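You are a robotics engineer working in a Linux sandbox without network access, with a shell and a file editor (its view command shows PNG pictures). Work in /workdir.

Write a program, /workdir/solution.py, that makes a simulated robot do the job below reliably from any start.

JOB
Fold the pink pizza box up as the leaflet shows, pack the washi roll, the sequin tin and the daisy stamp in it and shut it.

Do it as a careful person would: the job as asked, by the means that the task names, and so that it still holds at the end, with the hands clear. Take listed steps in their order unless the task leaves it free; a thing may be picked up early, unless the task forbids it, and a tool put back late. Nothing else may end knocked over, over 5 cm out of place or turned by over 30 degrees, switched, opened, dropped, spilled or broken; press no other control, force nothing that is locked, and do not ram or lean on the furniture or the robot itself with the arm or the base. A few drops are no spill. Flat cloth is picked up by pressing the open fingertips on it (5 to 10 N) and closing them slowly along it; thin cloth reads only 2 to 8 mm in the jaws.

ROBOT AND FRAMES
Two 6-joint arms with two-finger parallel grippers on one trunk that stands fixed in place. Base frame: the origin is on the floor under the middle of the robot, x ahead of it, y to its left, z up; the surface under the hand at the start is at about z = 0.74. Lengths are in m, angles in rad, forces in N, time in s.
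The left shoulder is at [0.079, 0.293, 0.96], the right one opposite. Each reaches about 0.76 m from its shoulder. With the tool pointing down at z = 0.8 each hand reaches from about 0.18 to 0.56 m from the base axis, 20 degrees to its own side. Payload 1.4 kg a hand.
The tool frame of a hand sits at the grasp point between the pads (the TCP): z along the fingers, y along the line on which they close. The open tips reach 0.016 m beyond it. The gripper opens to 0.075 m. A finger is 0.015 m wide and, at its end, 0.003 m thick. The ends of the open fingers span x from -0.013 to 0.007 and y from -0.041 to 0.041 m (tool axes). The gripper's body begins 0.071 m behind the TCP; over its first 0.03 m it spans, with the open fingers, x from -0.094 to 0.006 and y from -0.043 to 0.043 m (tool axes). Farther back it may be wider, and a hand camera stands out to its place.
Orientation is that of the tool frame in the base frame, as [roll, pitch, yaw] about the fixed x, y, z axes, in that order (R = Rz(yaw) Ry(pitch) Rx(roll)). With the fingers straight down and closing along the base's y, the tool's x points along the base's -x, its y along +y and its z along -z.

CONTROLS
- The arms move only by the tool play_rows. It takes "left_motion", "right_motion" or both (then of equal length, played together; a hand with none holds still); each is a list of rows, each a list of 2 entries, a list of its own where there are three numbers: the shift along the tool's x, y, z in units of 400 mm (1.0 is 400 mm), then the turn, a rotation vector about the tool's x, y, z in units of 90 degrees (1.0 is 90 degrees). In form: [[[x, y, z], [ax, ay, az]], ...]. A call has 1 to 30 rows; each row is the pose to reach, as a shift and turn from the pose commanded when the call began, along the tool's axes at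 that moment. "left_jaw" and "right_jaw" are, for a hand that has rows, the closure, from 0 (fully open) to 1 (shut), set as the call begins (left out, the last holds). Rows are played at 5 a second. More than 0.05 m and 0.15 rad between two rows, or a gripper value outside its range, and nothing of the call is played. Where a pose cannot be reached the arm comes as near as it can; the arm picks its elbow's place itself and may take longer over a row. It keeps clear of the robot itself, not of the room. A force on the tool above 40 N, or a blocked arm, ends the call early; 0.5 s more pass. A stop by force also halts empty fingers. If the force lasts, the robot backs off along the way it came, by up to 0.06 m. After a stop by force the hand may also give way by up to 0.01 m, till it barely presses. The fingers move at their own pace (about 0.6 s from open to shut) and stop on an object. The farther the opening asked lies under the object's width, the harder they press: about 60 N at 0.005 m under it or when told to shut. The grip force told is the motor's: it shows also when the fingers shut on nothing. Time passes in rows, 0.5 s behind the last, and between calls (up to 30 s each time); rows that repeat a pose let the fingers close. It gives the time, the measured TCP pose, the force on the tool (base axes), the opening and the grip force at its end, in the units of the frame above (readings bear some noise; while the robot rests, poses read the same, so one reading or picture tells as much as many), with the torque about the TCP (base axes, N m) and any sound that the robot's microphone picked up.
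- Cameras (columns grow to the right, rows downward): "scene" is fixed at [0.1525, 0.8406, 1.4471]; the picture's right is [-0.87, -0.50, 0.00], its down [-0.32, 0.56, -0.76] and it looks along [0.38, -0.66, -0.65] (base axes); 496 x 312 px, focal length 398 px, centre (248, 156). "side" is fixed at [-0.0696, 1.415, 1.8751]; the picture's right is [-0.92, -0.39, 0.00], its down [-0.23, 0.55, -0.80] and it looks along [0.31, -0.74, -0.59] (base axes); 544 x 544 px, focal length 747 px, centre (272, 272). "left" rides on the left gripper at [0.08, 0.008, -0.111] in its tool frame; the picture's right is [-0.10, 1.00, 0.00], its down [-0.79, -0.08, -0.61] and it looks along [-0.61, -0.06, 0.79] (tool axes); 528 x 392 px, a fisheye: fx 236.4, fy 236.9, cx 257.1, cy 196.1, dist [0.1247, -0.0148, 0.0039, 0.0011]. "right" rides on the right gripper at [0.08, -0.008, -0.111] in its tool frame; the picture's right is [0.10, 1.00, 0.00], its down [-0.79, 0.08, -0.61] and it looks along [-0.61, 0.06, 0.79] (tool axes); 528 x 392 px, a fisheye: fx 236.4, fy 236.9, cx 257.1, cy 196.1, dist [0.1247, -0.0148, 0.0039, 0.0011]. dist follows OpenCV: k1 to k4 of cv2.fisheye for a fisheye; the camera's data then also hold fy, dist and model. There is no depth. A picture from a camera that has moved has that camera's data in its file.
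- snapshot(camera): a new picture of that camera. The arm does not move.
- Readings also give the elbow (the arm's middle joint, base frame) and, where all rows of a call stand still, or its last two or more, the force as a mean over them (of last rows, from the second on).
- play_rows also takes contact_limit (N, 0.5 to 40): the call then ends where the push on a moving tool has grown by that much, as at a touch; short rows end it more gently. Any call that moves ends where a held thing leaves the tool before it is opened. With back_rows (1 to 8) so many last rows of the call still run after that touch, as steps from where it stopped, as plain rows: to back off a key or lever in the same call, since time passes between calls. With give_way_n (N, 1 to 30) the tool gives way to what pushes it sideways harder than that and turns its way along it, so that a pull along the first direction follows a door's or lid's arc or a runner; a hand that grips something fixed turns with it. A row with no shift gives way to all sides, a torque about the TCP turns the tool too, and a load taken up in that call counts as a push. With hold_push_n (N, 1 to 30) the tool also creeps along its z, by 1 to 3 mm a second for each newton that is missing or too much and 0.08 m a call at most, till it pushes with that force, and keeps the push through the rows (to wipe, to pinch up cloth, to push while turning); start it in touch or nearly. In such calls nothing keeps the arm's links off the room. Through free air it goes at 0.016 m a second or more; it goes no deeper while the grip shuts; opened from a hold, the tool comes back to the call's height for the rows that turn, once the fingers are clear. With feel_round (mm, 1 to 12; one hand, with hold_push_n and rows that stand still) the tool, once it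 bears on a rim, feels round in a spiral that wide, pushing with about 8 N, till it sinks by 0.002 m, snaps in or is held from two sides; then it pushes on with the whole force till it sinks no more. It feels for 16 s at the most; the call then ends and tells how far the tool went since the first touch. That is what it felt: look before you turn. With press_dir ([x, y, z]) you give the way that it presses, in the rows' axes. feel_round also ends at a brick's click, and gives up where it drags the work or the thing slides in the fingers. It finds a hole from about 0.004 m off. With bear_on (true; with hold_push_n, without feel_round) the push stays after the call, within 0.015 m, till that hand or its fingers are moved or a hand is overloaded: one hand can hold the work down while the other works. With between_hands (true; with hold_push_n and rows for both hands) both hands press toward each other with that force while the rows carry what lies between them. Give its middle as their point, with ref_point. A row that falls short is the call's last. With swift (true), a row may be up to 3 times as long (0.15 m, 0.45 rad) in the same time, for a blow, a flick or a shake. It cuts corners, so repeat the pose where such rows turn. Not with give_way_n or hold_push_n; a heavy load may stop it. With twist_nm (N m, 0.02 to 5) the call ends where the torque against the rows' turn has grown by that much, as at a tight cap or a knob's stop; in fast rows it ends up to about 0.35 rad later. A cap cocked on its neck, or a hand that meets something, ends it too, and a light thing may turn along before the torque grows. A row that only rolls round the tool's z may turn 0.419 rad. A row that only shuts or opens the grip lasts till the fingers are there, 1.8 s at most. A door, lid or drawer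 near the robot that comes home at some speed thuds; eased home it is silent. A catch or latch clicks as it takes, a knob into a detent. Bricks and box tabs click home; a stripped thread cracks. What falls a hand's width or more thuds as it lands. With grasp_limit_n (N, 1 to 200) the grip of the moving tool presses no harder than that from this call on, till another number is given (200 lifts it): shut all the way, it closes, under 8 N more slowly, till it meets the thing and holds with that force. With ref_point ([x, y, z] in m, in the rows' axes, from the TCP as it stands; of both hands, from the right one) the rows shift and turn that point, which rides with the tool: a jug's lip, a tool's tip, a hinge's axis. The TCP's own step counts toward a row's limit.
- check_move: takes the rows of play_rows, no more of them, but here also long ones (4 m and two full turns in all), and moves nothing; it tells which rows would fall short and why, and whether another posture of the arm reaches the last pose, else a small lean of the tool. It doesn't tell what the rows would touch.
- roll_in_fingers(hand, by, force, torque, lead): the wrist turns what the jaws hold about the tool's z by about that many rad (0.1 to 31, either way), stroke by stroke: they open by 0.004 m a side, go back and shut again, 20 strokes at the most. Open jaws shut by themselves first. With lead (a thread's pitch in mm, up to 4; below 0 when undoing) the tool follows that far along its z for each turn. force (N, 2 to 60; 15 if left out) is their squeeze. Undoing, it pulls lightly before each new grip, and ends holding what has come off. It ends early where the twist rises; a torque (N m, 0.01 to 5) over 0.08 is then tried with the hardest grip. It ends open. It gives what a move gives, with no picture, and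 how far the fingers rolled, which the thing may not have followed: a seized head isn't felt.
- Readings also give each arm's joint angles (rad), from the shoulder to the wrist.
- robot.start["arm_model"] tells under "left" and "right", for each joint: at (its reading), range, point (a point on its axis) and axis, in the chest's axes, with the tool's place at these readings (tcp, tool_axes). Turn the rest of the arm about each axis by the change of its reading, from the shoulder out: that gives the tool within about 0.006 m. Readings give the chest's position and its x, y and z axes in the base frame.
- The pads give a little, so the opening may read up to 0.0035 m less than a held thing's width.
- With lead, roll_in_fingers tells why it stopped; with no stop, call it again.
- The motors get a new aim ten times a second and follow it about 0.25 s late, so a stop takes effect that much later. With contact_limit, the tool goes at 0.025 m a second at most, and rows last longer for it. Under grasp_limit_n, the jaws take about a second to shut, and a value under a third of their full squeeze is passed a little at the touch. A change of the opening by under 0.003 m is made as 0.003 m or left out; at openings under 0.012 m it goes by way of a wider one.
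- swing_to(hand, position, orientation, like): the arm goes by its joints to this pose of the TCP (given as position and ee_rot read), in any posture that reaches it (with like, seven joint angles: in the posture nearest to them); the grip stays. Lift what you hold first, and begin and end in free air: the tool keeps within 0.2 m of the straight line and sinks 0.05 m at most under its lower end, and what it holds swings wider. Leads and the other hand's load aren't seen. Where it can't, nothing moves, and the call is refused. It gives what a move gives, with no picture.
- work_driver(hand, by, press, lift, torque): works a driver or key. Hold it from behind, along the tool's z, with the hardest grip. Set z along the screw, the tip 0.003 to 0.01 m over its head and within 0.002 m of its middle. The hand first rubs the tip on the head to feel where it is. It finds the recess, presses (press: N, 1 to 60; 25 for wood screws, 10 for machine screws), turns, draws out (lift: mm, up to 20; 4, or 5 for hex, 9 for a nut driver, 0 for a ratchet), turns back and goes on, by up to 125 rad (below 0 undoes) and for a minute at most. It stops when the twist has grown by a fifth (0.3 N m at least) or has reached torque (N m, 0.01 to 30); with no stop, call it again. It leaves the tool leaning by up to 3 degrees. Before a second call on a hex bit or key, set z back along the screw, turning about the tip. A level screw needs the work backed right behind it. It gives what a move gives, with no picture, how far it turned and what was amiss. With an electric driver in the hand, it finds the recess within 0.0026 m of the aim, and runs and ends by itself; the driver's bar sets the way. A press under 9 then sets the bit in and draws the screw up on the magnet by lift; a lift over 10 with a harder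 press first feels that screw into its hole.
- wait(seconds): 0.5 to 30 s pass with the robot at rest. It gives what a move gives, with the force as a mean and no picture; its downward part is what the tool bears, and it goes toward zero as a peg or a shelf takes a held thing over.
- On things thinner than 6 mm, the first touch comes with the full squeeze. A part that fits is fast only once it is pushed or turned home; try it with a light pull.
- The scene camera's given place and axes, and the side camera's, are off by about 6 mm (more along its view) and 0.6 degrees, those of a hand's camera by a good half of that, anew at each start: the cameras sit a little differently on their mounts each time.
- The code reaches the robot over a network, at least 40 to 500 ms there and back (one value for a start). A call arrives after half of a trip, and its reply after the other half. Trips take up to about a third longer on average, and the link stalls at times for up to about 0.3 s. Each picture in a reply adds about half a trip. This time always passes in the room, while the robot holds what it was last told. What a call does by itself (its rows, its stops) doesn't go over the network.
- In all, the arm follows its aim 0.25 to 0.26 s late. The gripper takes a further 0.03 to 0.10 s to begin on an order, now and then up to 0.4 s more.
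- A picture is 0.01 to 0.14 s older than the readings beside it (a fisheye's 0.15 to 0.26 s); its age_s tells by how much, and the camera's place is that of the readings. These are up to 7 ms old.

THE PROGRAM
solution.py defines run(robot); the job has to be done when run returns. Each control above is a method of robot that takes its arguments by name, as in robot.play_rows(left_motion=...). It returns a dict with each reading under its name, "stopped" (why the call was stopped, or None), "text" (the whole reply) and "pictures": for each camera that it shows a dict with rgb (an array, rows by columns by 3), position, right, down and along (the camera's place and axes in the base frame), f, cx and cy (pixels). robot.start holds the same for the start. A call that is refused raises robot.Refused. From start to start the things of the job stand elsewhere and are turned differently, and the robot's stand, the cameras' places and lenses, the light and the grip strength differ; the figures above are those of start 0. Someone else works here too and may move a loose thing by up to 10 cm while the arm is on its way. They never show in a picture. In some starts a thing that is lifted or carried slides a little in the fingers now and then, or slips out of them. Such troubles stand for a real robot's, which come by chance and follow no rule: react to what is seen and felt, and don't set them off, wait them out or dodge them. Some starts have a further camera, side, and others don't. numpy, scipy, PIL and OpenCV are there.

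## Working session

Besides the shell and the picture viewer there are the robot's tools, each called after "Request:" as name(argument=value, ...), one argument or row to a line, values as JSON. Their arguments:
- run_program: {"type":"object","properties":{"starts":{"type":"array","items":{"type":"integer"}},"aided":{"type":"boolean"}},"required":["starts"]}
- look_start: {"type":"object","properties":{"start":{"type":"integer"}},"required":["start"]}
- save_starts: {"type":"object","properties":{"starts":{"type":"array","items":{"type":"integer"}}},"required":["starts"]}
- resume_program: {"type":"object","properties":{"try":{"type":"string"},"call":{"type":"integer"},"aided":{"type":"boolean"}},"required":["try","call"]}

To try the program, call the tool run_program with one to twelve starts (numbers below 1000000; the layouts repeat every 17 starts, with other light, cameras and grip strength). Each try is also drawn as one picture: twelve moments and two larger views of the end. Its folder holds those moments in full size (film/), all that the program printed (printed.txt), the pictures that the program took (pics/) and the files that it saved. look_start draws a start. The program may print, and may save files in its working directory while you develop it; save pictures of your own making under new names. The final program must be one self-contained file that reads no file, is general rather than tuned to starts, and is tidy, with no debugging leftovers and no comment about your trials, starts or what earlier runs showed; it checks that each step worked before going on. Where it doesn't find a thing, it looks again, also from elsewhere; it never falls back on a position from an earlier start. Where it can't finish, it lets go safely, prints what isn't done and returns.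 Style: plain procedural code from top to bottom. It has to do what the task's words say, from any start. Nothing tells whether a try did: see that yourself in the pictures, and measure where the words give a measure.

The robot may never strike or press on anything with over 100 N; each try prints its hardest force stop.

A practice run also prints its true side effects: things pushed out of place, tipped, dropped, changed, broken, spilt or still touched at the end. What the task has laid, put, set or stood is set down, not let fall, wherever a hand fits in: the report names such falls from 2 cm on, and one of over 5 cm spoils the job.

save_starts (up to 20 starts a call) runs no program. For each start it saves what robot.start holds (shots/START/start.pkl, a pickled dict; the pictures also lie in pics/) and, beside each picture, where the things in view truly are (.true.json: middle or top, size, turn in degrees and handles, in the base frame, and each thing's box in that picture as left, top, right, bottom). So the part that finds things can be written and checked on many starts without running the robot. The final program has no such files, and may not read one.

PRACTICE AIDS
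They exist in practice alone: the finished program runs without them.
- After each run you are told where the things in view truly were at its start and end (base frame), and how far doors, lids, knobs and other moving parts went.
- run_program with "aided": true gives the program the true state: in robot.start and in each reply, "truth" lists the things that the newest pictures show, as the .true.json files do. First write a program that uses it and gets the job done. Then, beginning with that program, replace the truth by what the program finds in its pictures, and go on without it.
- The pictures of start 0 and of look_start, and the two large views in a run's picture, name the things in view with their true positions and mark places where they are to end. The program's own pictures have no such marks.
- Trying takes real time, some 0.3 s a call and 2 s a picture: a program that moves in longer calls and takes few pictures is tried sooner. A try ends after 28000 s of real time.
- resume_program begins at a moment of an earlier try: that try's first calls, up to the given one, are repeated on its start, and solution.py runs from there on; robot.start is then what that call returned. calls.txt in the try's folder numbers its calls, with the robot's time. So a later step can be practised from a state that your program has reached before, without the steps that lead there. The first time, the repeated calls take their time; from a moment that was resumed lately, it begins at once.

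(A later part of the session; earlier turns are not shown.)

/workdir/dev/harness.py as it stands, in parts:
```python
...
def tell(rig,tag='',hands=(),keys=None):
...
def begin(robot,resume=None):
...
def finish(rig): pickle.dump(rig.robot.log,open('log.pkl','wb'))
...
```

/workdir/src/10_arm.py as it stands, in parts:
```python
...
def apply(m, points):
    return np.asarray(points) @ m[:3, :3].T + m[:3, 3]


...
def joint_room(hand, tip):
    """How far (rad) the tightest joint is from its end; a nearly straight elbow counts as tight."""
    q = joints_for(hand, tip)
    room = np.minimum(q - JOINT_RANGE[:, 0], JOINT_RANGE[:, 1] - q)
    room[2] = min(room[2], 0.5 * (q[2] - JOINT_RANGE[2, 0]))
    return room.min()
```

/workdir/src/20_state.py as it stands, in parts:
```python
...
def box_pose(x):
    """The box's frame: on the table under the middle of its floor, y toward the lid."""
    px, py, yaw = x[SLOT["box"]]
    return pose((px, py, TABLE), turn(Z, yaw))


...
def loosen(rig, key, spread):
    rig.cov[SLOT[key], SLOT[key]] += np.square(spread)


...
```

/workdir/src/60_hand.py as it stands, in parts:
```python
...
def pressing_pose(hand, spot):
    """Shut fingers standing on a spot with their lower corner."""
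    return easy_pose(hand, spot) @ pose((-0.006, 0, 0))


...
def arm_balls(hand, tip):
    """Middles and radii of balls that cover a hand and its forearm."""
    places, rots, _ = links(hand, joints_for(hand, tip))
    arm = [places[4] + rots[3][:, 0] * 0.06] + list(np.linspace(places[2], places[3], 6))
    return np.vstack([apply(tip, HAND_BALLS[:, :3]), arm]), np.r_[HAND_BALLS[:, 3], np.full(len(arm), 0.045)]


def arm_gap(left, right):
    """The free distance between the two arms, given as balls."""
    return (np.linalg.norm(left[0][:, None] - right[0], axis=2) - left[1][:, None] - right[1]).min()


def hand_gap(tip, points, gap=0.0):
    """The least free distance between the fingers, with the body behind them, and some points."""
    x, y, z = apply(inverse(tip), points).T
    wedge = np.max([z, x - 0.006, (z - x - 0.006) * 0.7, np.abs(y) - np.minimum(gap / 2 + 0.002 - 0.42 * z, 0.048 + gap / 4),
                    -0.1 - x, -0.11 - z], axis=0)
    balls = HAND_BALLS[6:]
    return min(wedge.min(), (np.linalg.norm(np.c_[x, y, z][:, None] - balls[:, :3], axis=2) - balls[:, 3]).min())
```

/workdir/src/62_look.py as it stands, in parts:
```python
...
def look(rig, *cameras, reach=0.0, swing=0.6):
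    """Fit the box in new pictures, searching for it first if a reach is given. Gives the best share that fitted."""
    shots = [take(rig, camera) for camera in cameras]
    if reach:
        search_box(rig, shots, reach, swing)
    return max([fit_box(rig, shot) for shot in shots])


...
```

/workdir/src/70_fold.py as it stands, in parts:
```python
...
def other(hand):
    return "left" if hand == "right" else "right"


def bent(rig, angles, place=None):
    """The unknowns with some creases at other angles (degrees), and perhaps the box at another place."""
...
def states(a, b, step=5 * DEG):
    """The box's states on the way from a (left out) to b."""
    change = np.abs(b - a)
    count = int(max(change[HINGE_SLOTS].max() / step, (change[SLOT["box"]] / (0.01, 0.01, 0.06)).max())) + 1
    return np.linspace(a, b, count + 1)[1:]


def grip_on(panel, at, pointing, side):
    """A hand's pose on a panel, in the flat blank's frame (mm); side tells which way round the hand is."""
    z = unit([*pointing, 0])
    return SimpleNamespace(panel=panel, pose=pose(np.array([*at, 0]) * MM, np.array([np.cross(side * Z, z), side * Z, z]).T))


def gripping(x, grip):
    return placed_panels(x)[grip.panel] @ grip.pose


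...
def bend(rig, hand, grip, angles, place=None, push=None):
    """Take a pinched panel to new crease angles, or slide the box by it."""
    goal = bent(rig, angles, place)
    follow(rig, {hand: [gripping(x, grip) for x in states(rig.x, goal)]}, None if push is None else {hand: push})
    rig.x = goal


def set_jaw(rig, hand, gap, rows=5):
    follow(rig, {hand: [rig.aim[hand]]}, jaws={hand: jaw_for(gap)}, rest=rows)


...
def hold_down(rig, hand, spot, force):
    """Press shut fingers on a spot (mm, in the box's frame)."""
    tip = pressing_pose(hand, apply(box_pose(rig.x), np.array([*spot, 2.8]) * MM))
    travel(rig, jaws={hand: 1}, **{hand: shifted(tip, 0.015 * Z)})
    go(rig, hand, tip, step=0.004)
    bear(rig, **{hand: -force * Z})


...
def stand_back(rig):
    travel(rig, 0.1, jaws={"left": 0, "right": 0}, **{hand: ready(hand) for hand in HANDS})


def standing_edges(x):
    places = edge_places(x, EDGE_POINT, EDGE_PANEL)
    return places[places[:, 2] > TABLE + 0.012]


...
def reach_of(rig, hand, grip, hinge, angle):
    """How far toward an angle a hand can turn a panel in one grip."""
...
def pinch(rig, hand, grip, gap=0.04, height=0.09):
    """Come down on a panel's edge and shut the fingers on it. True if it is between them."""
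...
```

```bash
cd /workdir; cat src/70_fold.py; echo ------; cat dev/lib.py dev/harness.py dev/mont.py; echo -----; cat /tmp/s29.py; echo ----; cat solution.py
```

```text
# ---------------------------------------------------------------- working on panels

JAW_SPAN = 0.075
SET_SHARE = 0.59


def jaw_for(gap):
    return 1 - gap / JAW_SPAN


def other(hand):
    return "left" if hand == "right" else "right"


def bent(rig, angles, place=None):
    """The unknowns with some creases at other angles (degrees), and perhaps the box at another place."""
    x = rig.x.copy()
    for hinge, angle in angles.items():
        x[SLOT[hinge]] = angle * DEG
    if place is not None:
        x[SLOT["box"]] = place
    return x


def states(a, b, step=5 * DEG):
    """The box's states on the way from a (left out) to b."""
    change = np.abs(b - a)
    count = int(max(change[HINGE_SLOTS].max() / step, (change[SLOT["box"]] / (0.01, 0.01, 0.06)).max())) + 1
    return np.linspace(a, b, count + 1)[1:]


def grip_on(panel, at, pointing, side):
    """A hand's pose on a panel, in the flat blank's frame (mm); side tells which way round the hand is."""
    z = unit([*pointing, 0])
    return SimpleNamespace(panel=panel, pose=pose(np.array([*at, 0]) * MM, np.array([np.cross(side * Z, z), side * Z, z]).T))


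def gripping(x, grip):
    return placed_panels(x)[grip.panel] @ grip.pose


def backed(tip, distance):
    return tip @ pose((0, 0, -distance))


def bend(rig, hand, grip, angles, place=None, push=None):
    """Take a pinched panel to new crease angles, or slide the box by it."""
    goal = bent(rig, angles, place)
    follow(rig, {hand: [gripping(x, grip) for x in states(rig.x, goal)]}, None if push is None else {hand: push})
    rig.x = goal


def set_jaw(rig, hand, gap, rows=5):
    follow(rig, {hand: [rig.aim[hand]]}, jaws={hand: jaw_for(gap)}, rest=rows)


def let_go(rig, hand, back=0.04):
    bear(rig, **{hand: NO_PUSH})
    set_jaw(rig, hand, 0.03, 3)
    go(rig, hand, backed(rig.aim[hand], back), step=0.01)


def hold_down(rig, hand, spot, force):
    """Press shut fingers on a spot (mm, in the box's frame)."""
    tip = pressing_pose(hand, apply(box_pose(rig.x), np.array([*spot, 2.8]) * MM))
    travel(rig, jaws={hand: 1}, **{hand: shifted(tip, 0.015 * Z)})
    go(rig, hand, tip, step=0.004)
    bear(rig, **{hand: -force * Z})


def lift_off(rig, hand, height=0.09):
    bear(rig, **{hand: NO_PUSH})
    go(rig, hand, raised(rig.aim[hand], height), step=0.012)


def shovel(hand, at, inward, lean, gap):
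    """The hand leaning back from a level direction, with its lower fingertip at a place."""
    pointing = inward * np.sin(lean * DEG) - Z * np.cos(lean * DEG)
    upward = inward * np.cos(lean * DEG) + Z * np.sin(lean * DEG)
    return hand_pose(hand, at + upward * gap / 2, pointing, upward)


def felt(rig, hand, point, height):
    """Learn from a touch that a point of the hand is at a known height."""
    arm = read_joints(rig, hand), rig.heading[hand], rig.push[hand]
    slots = np.concatenate([SLOT[hand, name] for name in ARM_ERRORS])
    expected, matrix = slopes(lambda x: apply(true_tip(x, hand, *arm), point)[2:], rig.x, slots)
    loosen(rig, (hand, "drift"), [0, 0, 0.003, 0, 0, 0])
    rig.x, rig.cov = kalman(rig.x, rig.cov, matrix, height - expected, np.array([0.0005 ** -2]))


def get_under(rig, hand, edge, inward):
    """Raise a flat edge by friction with one corner of a fingertip, and swing the other corner under it."""
    gap = 0.03
    plain = shovel(hand, edge, inward, 20, gap)[:3, :3]
    along = np.cross(Z, inward)
    corner = np.array([-0.006, -np.sign(plain[:, 1] @ inward) * gap / 2, 0])
    side = np.sign(plain[:, 0] @ along)

    def placed(ahead, up, roll, yaw, lean=0):
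        rot = turn(along, -lean * DEG) @ turn(Z, side * yaw * DEG) @ turn(inward, -side * roll * DEG) @ plain
        return pose(edge + (ahead * inward + up * Z) * MM - rot @ corner, rot)

    travel(rig, jaws={hand: jaw_for(gap)}, **{hand: placed(-14, 14, 0, 15)})
    go(rig, hand, placed(-12, 0, 0, 15), step=0.005, push=-4 * Z, rest=2)
    felt(rig, hand, corner, TABLE + 0.001)
    go(rig, hand, placed(0, 0, 0, 15), step=0.003, push=7.5 * inward - 3 * Z)
    go(rig, hand, placed(0, 15, 20, 15), step=0.002, swing=0.035, push=7.5 * inward)
    go(rig, hand, placed(0, 15, 20, -20), swing=0.05)
    go(rig, hand, placed(5, 15, 20, -20, 30), placed(10, 15, 20, -20, 30), step=0.002, swing=0.05, push=3 * inward)


def tilt_by(rig, hand, grip, hinge, angle):
    """Lean a pinched wall outward about its crease, which raises the far part of the box."""
    go_to = bent(rig, {hinge: crease(rig, hinge) - angle})
    go(rig, hand, gripping(go_to, grip), swing=0.05)


def sweep(rig, hand, panel, spot, angles, inward, leans, force, gap=0.035):
    """Push a panel round with the lower fingertip on its outer face."""
    steps = states(rig.x, bent(rig, angles))
    frames = [placed_panels(x)[panel] for x in steps]
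    path = [shovel(hand, apply(frame, (spot[0] * MM, spot[1] * MM, -BOARD / 2)), inward, lean, gap)
            for frame, lean in zip(frames, np.linspace(*leans, len(frames)))]
    pushes = [frame[:3, 2] * force * min((k + 1) / 3, 1) + rig.push[hand] * max(1 - (k + 1) / 3, 0) for k, frame in enumerate(frames)]
    follow(rig, {hand: path}, {hand: pushes}, {hand: jaw_for(gap)})
    rig.x = steps[-1]


def ready(hand):
    return easy_pose(hand, (0.33, 0.36 if hand == "left" else 0.03, 0.87))


def stand_back(rig):
    travel(rig, 0.1, jaws={"left": 0, "right": 0}, **{hand: ready(hand) for hand in HANDS})


def standing_edges(x):
    places = edge_places(x, EDGE_POINT, EDGE_PANEL)
    return places[places[:, 2] > TABLE + 0.012]


def choose_hold(rig, hand, work, later, spots):
    """The spot to press on that leaves most room for the other hand's poses and the standing panels."""
    others = [arm_balls(other(hand), tip) for tip in work]
    edges = np.vstack([standing_edges(x) for x in states(rig.x, later, 30 * DEG)] + [standing_edges(rig.x)])

    def room(spot):
        tip = pressing_pose(hand, apply(box_pose(rig.x), np.array([*spot, 2.8]) * MM))
        if tip[0, 3] < EDGE_LINE or joint_room(hand, tip) < 0.08:
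            return -1
        balls = arm_balls(hand, tip)
        return min(3 * hand_gap(tip, edges), *(arm_gap(balls, b) for b in others))

    spot = max(spots, key=room)
    return spot, room(spot)


def reach_of(rig, hand, grip, hinge, angle):
    """How far toward an angle a hand can turn a panel in one grip."""
    reached = crease(rig, hinge)
    if joint_room(hand, backed(gripping(rig.x, grip), 0.04)) > 0.05:
        for x in states(rig.x, bent(rig, {hinge: angle})):
            if joint_room(hand, gripping(x, grip)) < 0.05:
                break
            reached = float(x[SLOT[hinge][0]]) / DEG
    return reached


def pinch(rig, hand, grip, gap=0.04, height=0.09):
    """Come down on a panel's edge and shut the fingers on it. True if it is between them."""
    tip = gripping(rig.x, grip)
    travel(rig, height, jaws={hand: jaw_for(gap)}, **{hand: backed(tip, 0.04)})
    go(rig, hand, tip, step=0.006)
    set_jaw(rig, hand, 0)
    print("gap", rig.reply[hand + "_finger_gap"], rig.reply[hand + "_gripper_force"])
    return rig.reply[hand + "_finger_gap"] > 0.0008
------
import glob
for _f in sorted(glob.glob('/workdir/src/*.py')): exec(compile(open(_f).read(),_f,'exec'))
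np.set_printoptions(precision=4,suppress=True,linewidth=200)
def save(n,im): cv2.imwrite('/workdir/v/'+n+'.png',im[...,::-1])
class Fake:
    def __init__(s,start): s.start=start;s.pics=start['pictures']
    def snapshot(s,camera): return {'pictures':s.pics}
def overlay(rig,shot,s=1,x=None,full=False):
    x=rig.x if x is None else x
    im=cv2.resize(shot.picture['rgb'],None,fx=s,fy=s,interpolation=cv2.INTER_CUBIC)
    px=silhouette(x,shot)[2]
    if full: px=project(shot.picture,apply(inverse(camera_pose(x,shot)),edge_places(x,EDGE_POINT,EDGE_PANEL)))
    for u,v in (px+0.5)*s:
        if 1<=u<im.shape[1]-1 and 1<=v<im.shape[0]-1: im[int(v),int(u)]=(0,0,255);im[int(v)-(s>1),int(u)]=(0,0,255)
    return im
def truth_box(T):
    b=[t for t in T if t['name']=='pink pizza box']
    return np.array([*b[0]['centre'][:2],b[0]['yaw']*DEG]) if b else None
import sys,pickle,time,os,traceback
import lib
from lib import *
SHORT={'left side':'Ls','right side':'Rs','left front ear':'Lfe','right front ear':'Rfe','left back ear':'Lbe','right back ear':'Rbe','front wall':'fw','wall top':'top','inner wall':'in','back wall':'bw','lid':'lid','left lid wing':'Lw','right lid wing':'Rw','lid flap':'flap'}
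class Spy:
    def __init__(s,robot): s.r=robot;s.start=robot.start;s.Refused=robot.Refused;s.n=0;s.log=[];s.truth=robot.start.get('truth',[]);s.rig=None;s.t=robot.start['time']
    def __getattr__(s,name):
        def f(**kw):
            s.n+=1
            r=getattr(s.r,name)(**kw)
            if 'truth' in r: s.truth=r['truth']
            s.t=r.get('time',s.t)
            odd=[k+': '+str(r[k]) for k in r if 'sound' in k or 'heard' in k or 'micro' in k]
            if odd: print('   [%d]'%s.n,odd)
            s.log.append(dict(n=s.n,name=name,kw=kw,r={k:v for k,v in r.items() if k!='text'},rig=pack(s.rig) if s.rig else None))
            return r
        return f
def pack(rig):
    import copy
    return {k:copy.deepcopy(v) for k,v in vars(rig).items() if k!='robot'}
def angles(rig):
    return {SHORT[t['name'][15:]]:t['now'] for t in rig.robot.truth if 'now' in t}
def tell(rig,tag='',hands=(),keys=None):
    a=angles(rig);b=[t for t in rig.robot.truth if t['name']=='pink pizza box']
    s=f"[{rig.robot.n} {rig.robot.t:.0f}s] {tag} "+' '.join(f'{k}={a[k]:.0f}' for k in SHORT.values() if k in a and (abs(a[k])>0.9 if keys is None else k in keys))
    if b: s+=f" box {b[0]['centre'][0]*1e3:.0f},{b[0]['centre'][1]*1e3:.0f},{b[0]['yaw']:.0f}"+(f" tilt {b[0]['tilt']}" if b[0]['tilt'] else '')
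    B=inverse(box_pose(rig.x))
    if b:
        e=rig.x[SLOT['box']]-truth_box(rig.robot.truth);s+=f" est{e[0]*1e3:+.0f}{e[1]*1e3:+.0f}{((e[2]/DEG+180)%360-180):+.0f}"
    for h in hands:
        p=(B@tip_pose(rig,h))[:3,3]*1e3;e=p-(B@rig.aim[h])[:3,3]*1e3
        s+=f" |{h[0]} at {p[0]:.0f},{p[1]:.0f},{p[2]:.1f} err {e[0]:.1f},{e[1]:.1f},{e[2]:.1f} F {np.round(B[:3,:3]@rig.reply[h+'_wrist_force']).astype(int)}"
    print(s)
def mark(rig,name):
    d=pack(rig);d['n']=rig.robot.n
    pickle.dump(d,open(f'mark_{name}.pkl','wb'));print(f'MARK {name} call {rig.robot.n}')
def begin(robot,resume=None):
    spy=Spy(robot)
    if resume:
        d=pickle.load(open('/workdir/runs/%s/mark_%s.pkl'%resume,'rb'));spy.n=d.pop('n')
        rig=SimpleNamespace(robot=spy,**d)
        if not hasattr(rig,'push'): rig.push={'left':np.zeros(3),'right':-Z*8}
        if 'left_position' in robot.start: rig.reply=robot.start
    else: rig=new_rig(spy)
    spy.rig=rig
    return rig
def finish(rig): pickle.dump(rig.robot.log,open('log.pkl','wb'))
def tz(rig,name):
    t=[t for t in rig.robot.truth if t['name']=='pink pizza box '+name]
    return round((t[0]['centre'][2]-TABLE)*1e3) if t else None
import sys,glob,cv2,numpy as np
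run=sys.argv[1];sel=sys.argv[2];sc=float(sys.argv[3]) if len(sys.argv)>3 else 1;cols=int(sys.argv[4]) if len(sys.argv)>4 else 3
d=glob.glob(f'/workdir/runs/{run}*')[0]
fs=[f for f in sorted(glob.glob(d+'/pics/*.png')) if not f.split('/')[-1].startswith('000')]
if sel=='film': fs=sorted(glob.glob(d+'/film/*.png'))
else: fs=eval('fs[%s]'%sel) if ':' in sel else [fs[int(i)] for i in sel.split(',')]
ims=[]
for f in fs:
    im=cv2.imread(f)
    if 'left' in f or 'right' in f: im=im[:300]
    im=cv2.resize(im,None,fx=sc,fy=sc,interpolation=cv2.INTER_CUBIC if sc>=1 else cv2.INTER_AREA)
    cv2.putText(im,f.split('/')[-1][:-4],(4,14),0,0.5,(0,255,0),1);ims.append(im)
H=max(i.shape[0] for i in ims);W=max(i.shape[1] for i in ims)
ims=[np.pad(i,((0,H-i.shape[0]),(0,W-i.shape[1]),(0,0))) for i in ims]
while len(ims)%cols: ims.append(ims[0]*0)
cv2.imwrite('/workdir/v/a.png',np.vstack([np.hstack(ims[i:i+cols]) for i in range(0,len(ims),cols)]))
-----
import sys; sys.path.insert(0,'/workdir/dev')
from harness import *
def run(robot):
    rig=begin(robot,('028_start14','sides'))
    try: work(rig)
    finally: finish(rig)
SPOTS=[(x,y) for x in (-45,-20,0,20,45) for y in (-95,-45,-20,0,20,45,93,140,185)]
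def work(rig):
    for ear,(sx,sy) in {'left front ear':(-1,-1),'right front ear':(1,-1),'left back ear':(-1,1),'right back ear':(1,1)}.items():
        for k in range(3):
            stand_back(rig);loosen(rig,'box',[.003,.003,.02]);print(look(rig,'left','right'),crease(rig,ear))
            opts=[]
            for hand in HANDS:
                for s in (1,-1):
                    g=grip_on(ear,(sx*109,sy*99),(-sx,0),s);a=reach_of(rig,hand,g,ear,146)
                    if a<crease(rig,ear)+30: continue
                    later=bent(rig,{ear:a})
                    spot,room=choose_hold(rig,other(hand),[gripping(x,g) for x in states(rig.x,later,20*DEG)],later,SPOTS)
                    print('  ',ear,hand,s,round(a),spot,round(room*1e3))
                    opts.append((room>0.015,round(a/10),room,a,hand,g,spot))
            _,_,room,a,hand,g,spot=max(opts,key=lambda o:o[:3])
            hold_down(rig,other(hand),spot,10)
            pinch(rig,hand,g);tell(rig,'pinch',[hand])
            bend(rig,hand,g,{ear:a});tell(rig,'bent',[hand])
            if a>135: rig.robot.wait(seconds=10)
            bend(rig,hand,g,{ear:a*(0.59 if a>135 else .52)})
            let_go(rig,hand);lift_off(rig,other(hand));tell(rig,'done')
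            if a>135: break
    stand_back(rig);print(look(rig,'left','right','scene'));tell(rig)
    mark(rig,'ears')
----
import sys; sys.path.insert(0,'/workdir/dev')
from harness import *
def run(robot):
    rig=begin(robot,('028_start14','sides'))
    try: work(rig)
    finally: finish(rig)
def work(rig):
    stand_back(rig);h='right'
    for spot in ((45,185),(30,0)):
      tip = pressing_pose(h, apply(box_pose(rig.x), np.array([*spot, 2.8]) * MM))
      for F,rows,calls,rest in ((10,4,1,1),(10,16,1,1),(10,2,4,1),(16,6,1,1),(7,3,1,1),(5,2,1,1),(10,4,1,6),(10,8,1,0),(20,4,1,1)):
        travel(rig,0.02 if F!=10 or rows!=4 or rest!=1 else .09, jaws={h: 1}, **{h: shifted(tip, 0.015 * Z)});go(rig,h,tip,step=.004)
        try:
            for c in range(calls):
                follow(rig,{h:[tip]*rows},{h:np.linspace(rig.push[h],-Z*F*(c+1)/calls,rows+1)[1:]},rest=rest)
            o=rig.ordered[h];m=read_tcp(rig.reply,h)
            print(spot,F,rows,calls,rest,'ok',round(np.linalg.norm(o[:3,3]-m[:3,3])*1e3),round(np.linalg.norm(unspin(o[:3,:3]@m[:3,:3].T))/DEG),rig.reply['right_wrist_force'])
        except Trouble as e: print(spot,F,rows,calls,rest,str(e)[20:80],rig.reply['right_wrist_force'])
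        lift_off(rig,h,0.02)
```

View /workdir/start0/pics/000_side.png

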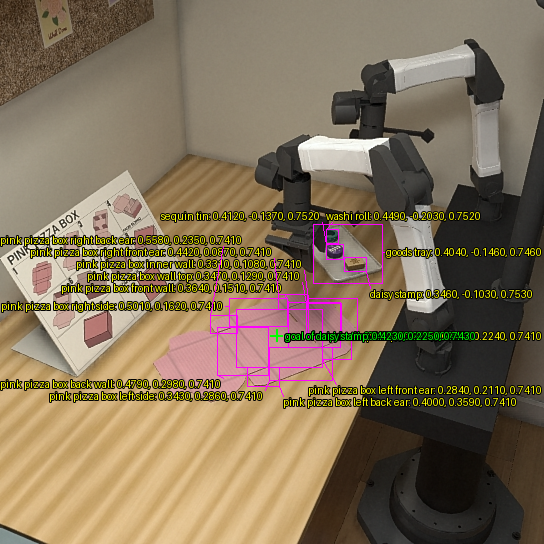

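```bash
cd /workdir; ls v pics | head -80; python3 -c "
import json
T=json.load(open([f for f in __import__('glob').glob('shots/14/**/*scene*.true.json',recursive=True)][0]))
print(json.dumps(T)[:6000])"
```

```text
pics:

v:
a.png
all_scene_a.png
all_scene_b.png
all_side.png
s0_left.png
s0_right.png
s0_scene.png
s0_side.png
{"time_s": 0.0, "things": [{"name": "pink pizza box", "centre": [0.46, 0.279, 0.741], "size": [0.153, 0.138, 0.003], "yaw": -160.0, "tilt": 0, "foot_top_z": [0.74, 0.743], "box": [237, 185, 293, 229]}, {"name": "washi roll", "centre": [0.593, -0.082, 0.752], "size": [0.044, 0.044, 0.016], "yaw": 99.0, "tilt": 0, "foot_top_z": [0.744, 0.76], "box": [250, 105, 263, 117]}, {"name": "pink pizza box inside", "top": [0.461, 0.277, 0.743], "size": [0.126, 0.101], "yaw": -160.0}, {"name": "sequin tin", "centre": [0.518, -0.07, 0.752], "size": [0.046, 0.046, 0.017], "yaw": 111.0, "tilt": 0, "foot_top_z": [0.744, 0.761], "box": [269, 112, 282, 124]}, {"name": "daisy stamp", "centre": [0.45, -0.101, 0.753], "size": [0.048, 0.032, 0.018], "yaw": 91.0, "tilt": 0, "foot_top_z": [0.744, 0.762], "box": [290, 109, 302, 123]}, {"name": "pink pizza box right back ear", "centre": [0.398, 0.157, 0.741], "handles": [[0.409, 0.139, 0.741]], "moves": "turns", "axis": [-0.94, -0.34, 0.0], "pivot": [0.388, 0.182, 0.741], "now": 0.0, "shut_open": [90.0, 0.0], "box": [286, 171, 302, 186]}, {"name": "pink pizza box right side", "centre": [0.366, 0.244, 0.741], "moves": "turns", "axis": [-0.34, 0.94, 0.0], "pivot": [0.388, 0.252, 0.741], "now": -0.0, "shut_open": [90.0, 0.0], "box": [288, 186, 310, 227]}, {"name": "goods tray", "centre": [0.52, -0.082, 0.746], "size": [0.14, 0.23, 0.012], "yaw": 99.0, "tilt": 0, "foot_top_z": [0.74, 0.752], "box": [242, 100, 308, 135]}, {"name":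 "pink pizza box right lid wing", "centre": [0.439, 0.075, 0.741], "handles": [[0.429, 0.06, 0.741]], "moves": "turns", "axis": [-0.34, 0.94, 0.0], "pivot": [0.455, 0.084, 0.741], "now": 0.0, "shut_open": [90.0, 0.0], "box": [280, 143, 295, 171]}, {"name": "pink pizza box right front ear", "centre": [0.333, 0.333, 0.741], "handles": [[0.33, 0.356, 0.741]], "moves": "turns", "axis": [0.94, 0.34, 0.0], "pivot": [0.343, 0.306, 0.741], "now": -0.0, "shut_open": [90.0, 0.0], "box": [294, 226, 312, 247]}, {"name": "pink pizza box back wall", "centre": [0.492, 0.191, 0.741], "moves": "turns", "axis": [-0.94, -0.34, 0.0], "pivot": [0.484, 0.214, 0.741], "now": -0.0, "shut_open": [90.0, 0.0], "box": [237, 172, 287, 187]}, {"name": "pink pizza box lid flap", "centre": [0.551, 0.03, 0.741], "handles": [[0.555, 0.018, 0.741]], "moves": "turns", "axis": [-0.94, -0.34, 0.0], "pivot": [0.544, 0.048, 0.741], "now": 0.0, "shut_open": [90.0, 0.0], "box": [239, 133, 278, 143]}, {"name": "pink pizza box lid", "centre": [0.522, 0.108, 0.741], "moves": "turns", "axis": [-0.94, -0.34, 0.0], "pivot": [0.5, 0.169, 0.741], "now": 0.0, "shut_open": [90.0, 0.0], "box": [237, 141, 284, 174]}, {"name": "pink pizza box front wall", "centre": [0.428, 0.366, 0.741], "moves": "turns", "axis": [0.94, 0.34, 0.0], "pivot": [0.437, 0.344, 0.741], "now": -0.0, "shut_open": [90.0, 0.0], "box": [238, 227, 296, 247]}, {"name": "pink pizza box wall top", "centre": [0.419, 0.392, 0.741], "moves": "turns", "axis": [0.94, 0.34, 0.0], "pivot": [0.42, 0.389, 0.741], "now": -0.0, "shut_open": [90.0, 0.0], "box": [240, 244, 295, 248]}, {"name": "pink pizza box inner wall", "centre": [0.41, 0.417, 0.741], "handles": [[0.405, 0.432, 0.741]], "moves": "turns", "axis": [0.94, 0.34, 0.0], "pivot": [0.418, 0.395, 0.741], "now":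 0.0, "shut_open": [90.0, 0.0], "box": [240, 246, 296, 267]}]}
```

```bash
cd /workdir; python3 - <<'E'
import re
p='src/70_fold.py';s=open(p).read()
s=s.replace("""        if tip[0, 3] < EDGE_LINE or joint_room(hand, tip) < 0.08:
            return -1
""","""        if tip[0, 3] < EDGE_LINE or joint_room(hand, tip) < 0.08 or tip[2, 2] > -np.cos(33 * DEG):
            return -1
""")
open(p,'w').write(s)
E
sed -e 's/hold_down(rig,other(hand),spot,10)/hold_down(rig,other(hand),spot,7)/' /tmp/s29.py > solution.py
```

```text
(no output)
```

Request:
resume_program(
  try="028_start14",
  call=121,
  aided=true,
)

```text
start 14: the program crashed; ended at 348 s after 26 calls; force stops 0; side effects: swap box is still touched; swap box left front ear is still touched; picture: runs/031_start14/film.png
truly, at the start (base frame, m): pink pizza box middle [0.46, 0.279, 0.741], turned -160.0 degrees; washi roll middle [0.593, -0.082, 0.752], turned 99.0 degrees; pink pizza box inside top [0.461, 0.277, 0.743], turned -160.0 degrees; sequin tin middle [0.518, -0.07, 0.752], turned 111.0 degrees; daisy stamp middle [0.45, -0.101, 0.753], turned 91.0 degrees; pink pizza box right back ear middle [0.398, 0.157, 0.741], turned to 0.0 degrees (shut 90.0, open 0.0); pink pizza box right side middle [0.366, 0.244, 0.741], turned to -0.0 degrees (shut 90.0, open 0.0); goods tray middle [0.52, -0.082, 0.746], turned 99.0 degrees; pink pizza box right lid wing middle [0.439, 0.075, 0.741], turned to 0.0 degrees (shut 90.0, open 0.0); pink pizza box right front ear middle [0.333, 0.333, 0.741], turned to -0.0 degrees (shut 90.0, open 0.0); pink pizza box back wall middle [0.492, 0.191, 0.741], turned to -0.0 degrees (shut 90.0, open 0.0); pink pizza box lid flap middle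 [0.551, 0.03, 0.741], turned to 0.0 degrees (shut 90.0, open 0.0); pink pizza box lid middle [0.522, 0.108, 0.741], turned to 0.0 degrees (shut 90.0, open 0.0); pink pizza box front wall middle [0.428, 0.366, 0.741], turned to -0.0 degrees (shut 90.0, open 0.0); pink pizza box wall top middle [0.419, 0.392, 0.741], turned to -0.0 degrees (shut 90.0, open 0.0); pink pizza box inner wall middle [0.41, 0.417, 0.741], turned to 0.0 degrees (shut 90.0, open 0.0)
truly, at the end (base frame, m): pink pizza box middle [0.351, 0.217, 0.742], turned -94.0 degrees; washi roll middle [0.593, -0.082, 0.752], turned 99.0 degrees; pink pizza box inside top [0.353, 0.217, 0.743], turned -94.0 degrees; sequin tin middle [0.518, -0.07, 0.752], turned 111.0 degrees; daisy stamp middle [0.45, -0.101, 0.753], turned 91.0 degrees; pink pizza box left front ear middle [0.285, 0.271, 0.769], turned to 81.2 degrees (shut 90.0, open 0.0); pink pizza box right side middle [0.346, 0.138, 0.766], turned to 83.9 degrees (shut 90.0, open 0.0); pink pizza box right back ear middle [0.439, 0.131, 0.765], turned to -1.0 degrees (shut 90.0, open 0.0); pink pizza box front wall middle [0.258, 0.223, 0.743], turned to 0.0 degrees (shut 90.0, open 0.0); pink pizza box back wall middle [0.445, 0.211, 0.741], turned to 0.5 degrees (shut 90.0, open 0.0); pink pizza box wall top middle [0.231, 0.225, 0.743], turned to -0.0 degrees (shut 90.0, open 0.0); pink pizza box left side middle [0.357, 0.295, 0.766], turned to 85.0 degrees (shut 90.0, open 0.0); pink pizza box inner wall middle [0.204, 0.227, 0.743], turned to -0.0 degrees (shut 90.0, open 0.0); pink pizza box right front ear middle [0.252, 0.144, 0.766], turned to -1.0 degrees (shut 90.0, open 0.0); pink pizza box left back ear middle [0.449, 0.29, 0.765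], turned to -0.9 degrees (shut 90.0, open 0.0); pink pizza box lid middle [0.532, 0.205, 0.742], turned to -0.1 degrees (shut 90.0, open 0.0)
truly, parts that move: pink pizza box right back ear turns from 90 (shut) to 0 (open) degrees: 0 at the start, -1 to 0 on the way, -1 at the end; pink pizza box right side turns from 90 (shut) to 0 (open) degrees: -0 at the start, -0 to 84 on the way, 83.9 at the end; pink pizza box right lid wing turns from 90 (shut) to 0 (open) degrees: 0 at the start, 0 to 1 on the way, 1 at the end; pink pizza box right front ear turns from 90 (shut) to 0 (open) degrees: -0 at the start, -1 to -0 on the way, -1 at the end; pink pizza box back wall turns from 90 (shut) to 0 (open) degrees: -0 at the start, -0 to 0.5 on the way, 0.5 at the end; pink pizza box lid flap turns from 90 (shut) to 0 (open) degrees: 0 at the start, 0 to 0 on the way, 0 at the end; pink pizza box lid turns from 90 (shut) to 0 (open) degrees: 0 at the start, -0.1 to 0.1 on the way, -0.1 at the end; pink pizza box front wall turns from 90 (shut) to 0 (open) degrees: -0 at the start, -0 to -0 on the way, 0 at the end
0.5606694560669456 0.02155057713276882
   left front ear left -1 122 (45, 45) -4
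gap 0.0022 59.2
[130 305s] pinch Ls=86 Rs=84 Rfe=-1 Rbe=-1 box 352,216,-94 est+0+0-1 |l at -78,-102,32.0 err 0.3,-2.5,-1.9 F [-3  0  4]
[131 311s] bent Ls=85 Rs=84 Lfe=121 Rfe=-1 Rbe=-1 box 352,216,-94 est+0+0-1 |l at -47,-46,34.7 err 3.2,2.8,-1.0 F [-2  5 -3]
[137 323s] done Ls=85 Rs=84 Lfe=62 Rfe=-1 Rbe=-1 Rw=1 box 352,217,-94 est+0-1-1
0.6271929824561403 63.27317625415673
   left front ear left 1 146 (45, 45) -35
   left front ear left -1 122 (45, 45) -3
gap 0.002 58.9
[146 346s] pinch Ls=85 Rs=84 Lfe=64 Rfe=-1 Rbe=-1 box 352,217,-94 est+0+1+0 |l at -46,-80,32.3 err 3.3,0.3,-3.5 F [-1  1  1]
Traceback (most recent call last):
  File "solution.py", line 5, in run
    try: work(rig)
         ~~~~^^^^^
  File "solution.py", line 24, in work
    bend(rig,hand,g,{ear:a});tell(rig,'bent',[hand])
    ~~~~^^^^^^^^^^^^^^^^^^^^
  File "/workdir/src/70_fold.py", line 49, in bend
    follow(rig, {hand: [gripping(x, grip) for x in states(rig.x, goal)]}, None if push is None else {hand: push})
    ~~~~~~^^^^^^^^^^^^^^^^^^^^^^^^^^^^^^^^^^^^^^^^^^^^^^^^^^^^^^^^^^^^^^^^^^^^^^^^^^^^^^^^^^^^^^^^^^^^^^^^^^^^^^^
  File "/workdir/src/30_move.py", line 70, in follow
    play(rig, orders, jaws, **options)
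    ~~~~^^^^^^^^^^^^^^^^^^^^^^^^^^^^^^
  File "/workdir/src/30_move.py", line 42, in play
    raise Trouble(f"a move ended early: {cause}")
lib.Trouble: a move ended early: left hand out of reach, approached as far as the arm can
```

```bash
cd /workdir; ls runs/031_start14/film; python3 dev/mont.py 031 film 0.5 4; tail -3 runs/031_start14/calls.txt | cut -c1-400
```

```text
00_284s.png
01_284s.png
02_285s.png
03_285s.png
04_300s.png
05_300s.png
06_317s.png
07_317s.png
08_335s.png
09_335s.png
10_348s.png
11_348s.png
145 343.9 s play_rows
146 346.0 s play_rows
147 347.8 s play_rows
```

View /workdir/v/a.png

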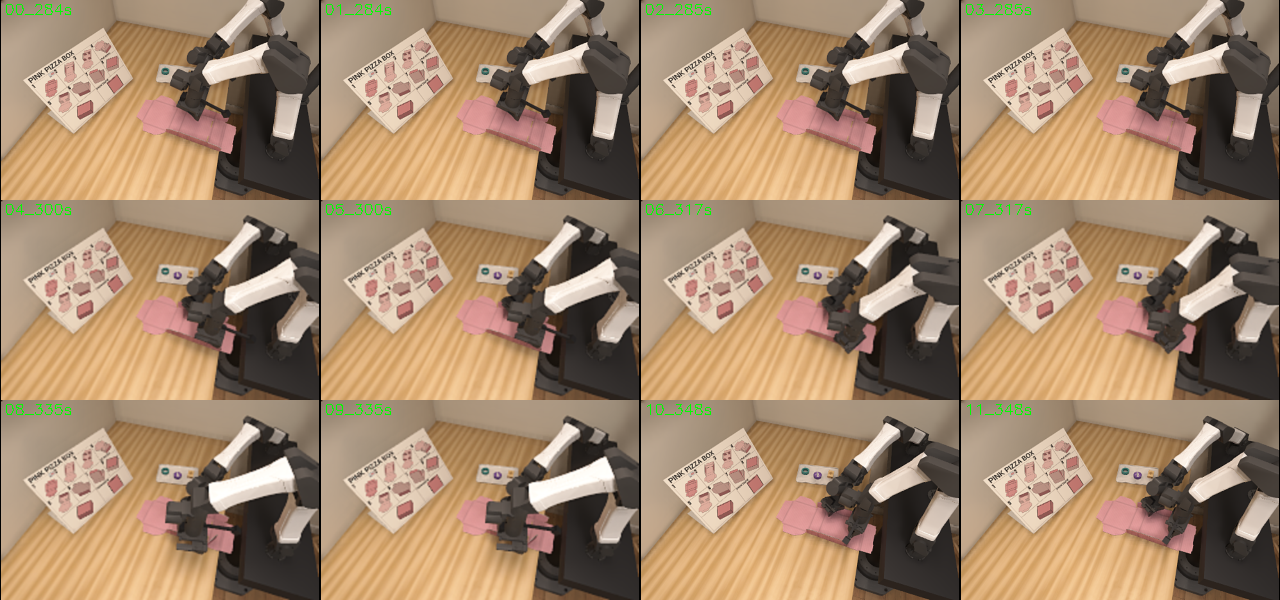

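```bash
cd /workdir; cat > solution.py <<'E'
import sys; sys.path.insert(0,'/workdir/dev')
from harness import *
def run(robot):
    rig=begin(robot,('028_start14','sides'))
    try: work(rig)
    finally: finish(rig)
def work(rig):
    stand_back(rig);loosen(rig,'box',[.003,.003,.02]);look(rig,'left','right')
    ear='left front ear';hand='left'
    g=grip_on(ear,(-109,-99),(1,0),-1)
    hold_down(rig,'right',(45,140),4)
    pinch(rig,hand,g);tell(rig,'pinch',[hand])
    for w in ([5],[10],[30],[30,30],[30,30,30,30],[],[],[]):
        bend(rig,hand,g,{ear:121});tell(rig,'bent',keys=['Ls','Lfe'])
        for s in w: rig.robot.wait(seconds=s)
        bend(rig,hand,g,{ear:75});set_jaw(rig,hand,0.04);rig.robot.wait(seconds=2);tell(rig,'rest %s'%w,keys=['Ls','Lfe'])
        set_jaw(rig,hand,0)
    set_jaw(rig,hand,0.04)
    for k in range(3): rig.robot.wait(seconds=30);tell(rig,'later',keys=['Ls','Lfe','Rs'])
E
```

```text
(no output)
```

Request:
resume_program(
  try="028_start14",
  call=121,
  aided=true,
)

```text
start 14: the program ran to its end; ended at 738 s after 62 calls; force stops 0; side effects: swap box lid is still touched; picture: runs/032_start14/film.png
truly, at the start (base frame, m): pink pizza box middle [0.46, 0.279, 0.741], turned -160.0 degrees; washi roll middle [0.593, -0.082, 0.752], turned 99.0 degrees; pink pizza box inside top [0.461, 0.277, 0.743], turned -160.0 degrees; sequin tin middle [0.518, -0.07, 0.752], turned 111.0 degrees; daisy stamp middle [0.45, -0.101, 0.753], turned 91.0 degrees; pink pizza box right back ear middle [0.398, 0.157, 0.741], turned to 0.0 degrees (shut 90.0, open 0.0); pink pizza box right side middle [0.366, 0.244, 0.741], turned to -0.0 degrees (shut 90.0, open 0.0); goods tray middle [0.52, -0.082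, 0.746], turned 99.0 degrees; pink pizza box right lid wing middle [0.439, 0.075, 0.741], turned to 0.0 degrees (shut 90.0, open 0.0); pink pizza box right front ear middle [0.333, 0.333, 0.741], turned to -0.0 degrees (shut 90.0, open 0.0); pink pizza box back wall middle [0.492, 0.191, 0.741], turned to -0.0 degrees (shut 90.0, open 0.0); pink pizza box lid flap middle [0.551, 0.03, 0.741], turned to 0.0 degrees (shut 90.0, open 0.0); pink pizza box lid middle [0.522, 0.108, 0.741], turned to 0.0 degrees (shut 90.0, open 0.0); pink pizza box front wall middle [0.428, 0.366, 0.741], turned to -0.0 degrees (shut 90.0, open 0.0); pink pizza box wall top middle [0.419, 0.392, 0.741], turned to -0.0 degrees (shut 90.0, open 0.0); pink pizza box inner wall middle [0.41, 0.417, 0.741], turned to 0.0 degrees (shut 90.0, open 0.0)
truly, at the end (base frame, m): pink pizza box middle [0.354, 0.216, 0.742], turned -93.0 degrees; washi roll middle [0.593, -0.082, 0.752], turned 99.0 degrees; pink pizza box inside top [0.355, 0.216, 0.743], turned -93.0 degrees; sequin tin middle [0.518, -0.07, 0.752], turned 111.0 degrees; daisy stamp middle [0.45, -0.101, 0.753], turned 91.0 degrees; pink pizza box left front ear middle [0.281, 0.272, 0.768], turned to 71.0 degrees (shut 90.0, open 0.0); pink pizza box right back ear middle [0.442, 0.132, 0.765], turned to -0.7 degrees (shut 90.0, open 0.0); pink pizza box right lid wing middle [0.533, 0.117, 0.742], turned to 0.7 degrees (shut 90.0, open 0.0); pink pizza box front wall middle [0.26, 0.221, 0.742], turned to 0.2 degrees (shut 90.0, open 0.0); pink pizza box lid middle [0.535, 0.207, 0.741], turned to 0.1 degrees (shut 90.0, open 0.0); pink pizza box back wall middle [0.447, 0.211, 0.741], turned to -0.1 degrees (shut 90.0, open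 0.0); pink pizza box wall top middle [0.233, 0.223, 0.742], turned to -0.1 degrees (shut 90.0, open 0.0); pink pizza box left side middle [0.358, 0.295, 0.766], turned to 84.8 degrees (shut 90.0, open 0.0); pink pizza box inner wall middle [0.206, 0.224, 0.742], turned to -0.0 degrees (shut 90.0, open 0.0); pink pizza box right front ear middle [0.255, 0.142, 0.765], turned to -0.6 degrees (shut 90.0, open 0.0); pink pizza box lid flap middle [0.618, 0.202, 0.742], turned to 0.0 degrees (shut 90.0, open 0.0)
truly, parts that move: pink pizza box right back ear turns from 90 (shut) to 0 (open) degrees: 0 at the start, -1 to 0 on the way, -0.7 at the end; pink pizza box right side turns from 90 (shut) to 0 (open) degrees: -0 at the start, -0 to 84 on the way, 83.6 at the end; pink pizza box right lid wing turns from 90 (shut) to 0 (open) degrees: 0 at the start, 0 to 1 on the way, 0.7 at the end; pink pizza box right front ear turns from 90 (shut) to 0 (open) degrees: -0 at the start, -1 to -0 on the way, -0.6 at the end; pink pizza box back wall turns from 90 (shut) to 0 (open) degrees: -0 at the start, -2.8 to 0.2 on the way, -0.1 at the end; pink pizza box lid flap turns from 90 (shut) to 0 (open) degrees: 0 at the start, 0 to 0 on the way, 0 at the end; pink pizza box lid turns from 90 (shut) to 0 (open) degrees: 0 at the start, 0 to 2.5 on the way, 0.1 at the end; pink pizza box front wall turns from 90 (shut) to 0 (open) degrees: -0 at the start, -0 to 0.4 on the way, 0.2 at the end
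gap 0.0022 58.8
[130 305s] pinch Ls=86 Rbe=-1 Rw=1 box 352,215,-94 est+0+1-1 |l at -77,-101,31.6 err 1.2,-2.4,-2.2 F [-1  0  4]
[131 311s] bent Ls=85 Lfe=120 box 353,215,-94 est-1+1-1
[135 324s] rest [5] Ls=85 Lfe=70 box 353,215,-94 est-1+1-1
[137 329s] bent Ls=85 Lfe=120 box 353,215,-94 est-1+1-1
[141 348s] rest [10] Ls=85 Lfe=71 box 352,215,-94 est+0+1-1
[143 353s] bent Ls=85 Lfe=120 box 353,215,-94 tilt 1 est-1+1-1
[147 392s] rest [30] Ls=84 Lfe=71 box 352,215,-93 est+0+1-2
[149 397s] bent Ls=85 Lfe=120 box 353,215,-93 est-1+1-2
[154 467s] rest [30, 30] Ls=84 Lfe=71 box 352,215,-93 est+0+1-2
[156 472s] bent Ls=84 Lfe=119 box 352,215,-93 est+0+1-2
[163 603s] rest [30, 30, 30, 30] Ls=85 Lfe=71 box 353,216,-93 est-1+0-2
[165 608s] bent Ls=85 Lfe=119 box 353,216,-93 est-1+0-2
[168 616s] rest [] Ls=85 Lfe=71 box 353,216,-93 est-1+0-2
[170 621s] bent Ls=85 Lfe=119 box 353,216,-93 est-1+0-2
[173 629s] rest [] Ls=85 Lfe=71 box 353,216,-93 est-1+0-2
[175 634s] bent Ls=85 Lfe=119 box 353,216,-93 est-1+0-2
[178 642s] rest [] Ls=85 Lfe=71 box 353,216,-93 est-1+0-2
[181 677s] later Ls=85 Lfe=71 box 353,216,-93 est-1+0-2
[182 708s] later Ls=85 Lfe=71 box 354,216,-93 est-2+0-2
[183 738s] later Ls=85 Lfe=71 box 354,216,-93 est-2+0-2
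```

```bash
cd /workdir; cat > /tmp/e1.py <<'E'
import sys; sys.path.insert(0,'/workdir/dev')
from lib import *
import pickle
d=pickle.load(open('/workdir/runs/028_start14/mark_sides.pkl','rb'));d.pop('n');rig=SimpleNamespace(**d)
SPOTS=[(x,y) for x in (-45,0,45) for y in (-140,-95,-45,0,45,93,140,185)]
def choose(rig, hand, work, later, spots):
    others = [arm_balls(other(hand), tip) for tip in work]
    edges = np.vstack([standing_edges(x) for x in states(rig.x, later, 30 * DEG)] + [standing_edges(rig.x)])
    def room(spot):
        tip = pressing_pose(hand, apply(box_pose(rig.x), np.array([*spot, 2.8]) * MM))
        if tip[0, 3] < 0.29 or joint_room(hand, tip) < 0.08: return -1
        balls = arm_balls(hand, tip)
        return min(3 * hand_gap(tip, edges), *(arm_gap(balls, b) for b in others))
    spot = max(spots, key=room)
    return spot, room(spot)
for place in [(.35,.21,-120),(.35,.21,-105),(.35,.21,-90),(.35,.21,-75),(.36,.22,-60),(.37,.25,-45),(.37,.28,-30),(.37,.33,-10)]:
    print(place)
    for ear,(sx,sy) in {'left front ear':(-1,-1),'right front ear':(1,-1),'left back ear':(-1,1),'right back ear':(1,1)}.items():
        out=[]
        for hand in HANDS:
            for s in (1,-1):
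                best=None
                for lean in (85,75,65):
                    rig.x=bent(rig,{'left side':84,'right side':84,ear:0},(place[0],place[1],place[2]*DEG));rig.x=bent(rig,{ear.split()[0]+' side':lean})
                    g=grip_on(ear,(sx*109,sy*99),(-sx,0),s);a=reach_of(rig,hand,g,ear,150)
                    if a>100 and (best is None or a>best[0]+5):
                        later=bent(rig,{ear:a})
                        spot,room=choose(rig,other(hand),[gripping(x,g) for x in states(rig.x,later,20*DEG)],later,SPOTS)
                        best=(a,f'{hand[0]}{s:+d} lean{lean} {a:.0f} {spot} {room*1e3:.0f}')
                if best: out.append(best[1])
        print('   ',ear,' | '.join(out))
E
python3 /tmp/e1.py
```

```text
(0.35, 0.21, -120)
    left front ear l-1 lean85 150 (45, 185) 87
    right front ear l+1 lean65 140 (45, 185) 77 | r-1 lean75 150 (-45, 185) 6
    left back ear 
    right back ear l+1 lean85 121 (-45, -95) 2 | r+1 lean75 150 (-45, -45) -8
(0.35, 0.21, -105)
    left front ear l-1 lean65 150 (45, 185) 88
    right front ear l+1 lean65 150 (45, 185) 28 | r-1 lean75 150 (-45, 185) 16
    left back ear l-1 lean85 111 (45, 185) -23
    right back ear l+1 lean85 106 (-45, -45) -17 | r+1 lean65 150 (-45, -45) 14
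(0.35, 0.21, -90)
    left front ear l-1 lean65 135 (45, 185) 91
    right front ear l+1 lean85 150 (45, 185) -14 | r-1 lean75 150 (-45, 185) 31
    left back ear l-1 lean85 121 (45, 185) -22
    right back ear 
(0.35, 0.21, -75)
    left front ear l-1 lean65 116 (45, 140) 14
    right front ear l+1 lean85 150 (-45, 0) -43
    left back ear l-1 lean85 135 (45, -45) -37
    right back ear 
(0.36, 0.22, -60)
    left front ear 
    right front ear l+1 lean85 150 (0, -45) -42
    left back ear l-1 lean85 150 (45, -95) -14
    right back ear 
(0.37, 0.25, -45)
    left front ear l+1 lean85 150 (45, 45) -59
    right front ear l+1 lean85 150 (0, -95) -37
    left back ear l-1 lean85 150 (45, -140) 19
    right back ear 
(0.37, 0.28, -30)
    left front ear l+1 lean85 150 (0, -95) -64
    right front ear l+1 lean85 150 (-45, -45) -32
    left back ear l-1 lean85 150 (45, -140) 24
    right back ear l-1 lean75 150 (0, -140) 36
(0.37, 0.33, -10)
    left front ear l+1 lean85 150 (45, -140) -56
    right front ear l+1 lean85 150 (-45, -140) -17
    left back ear l-1 lean85 150 (45, -140) 38
    right back ear l-1 lean85 150 (-45, -140) 55
```

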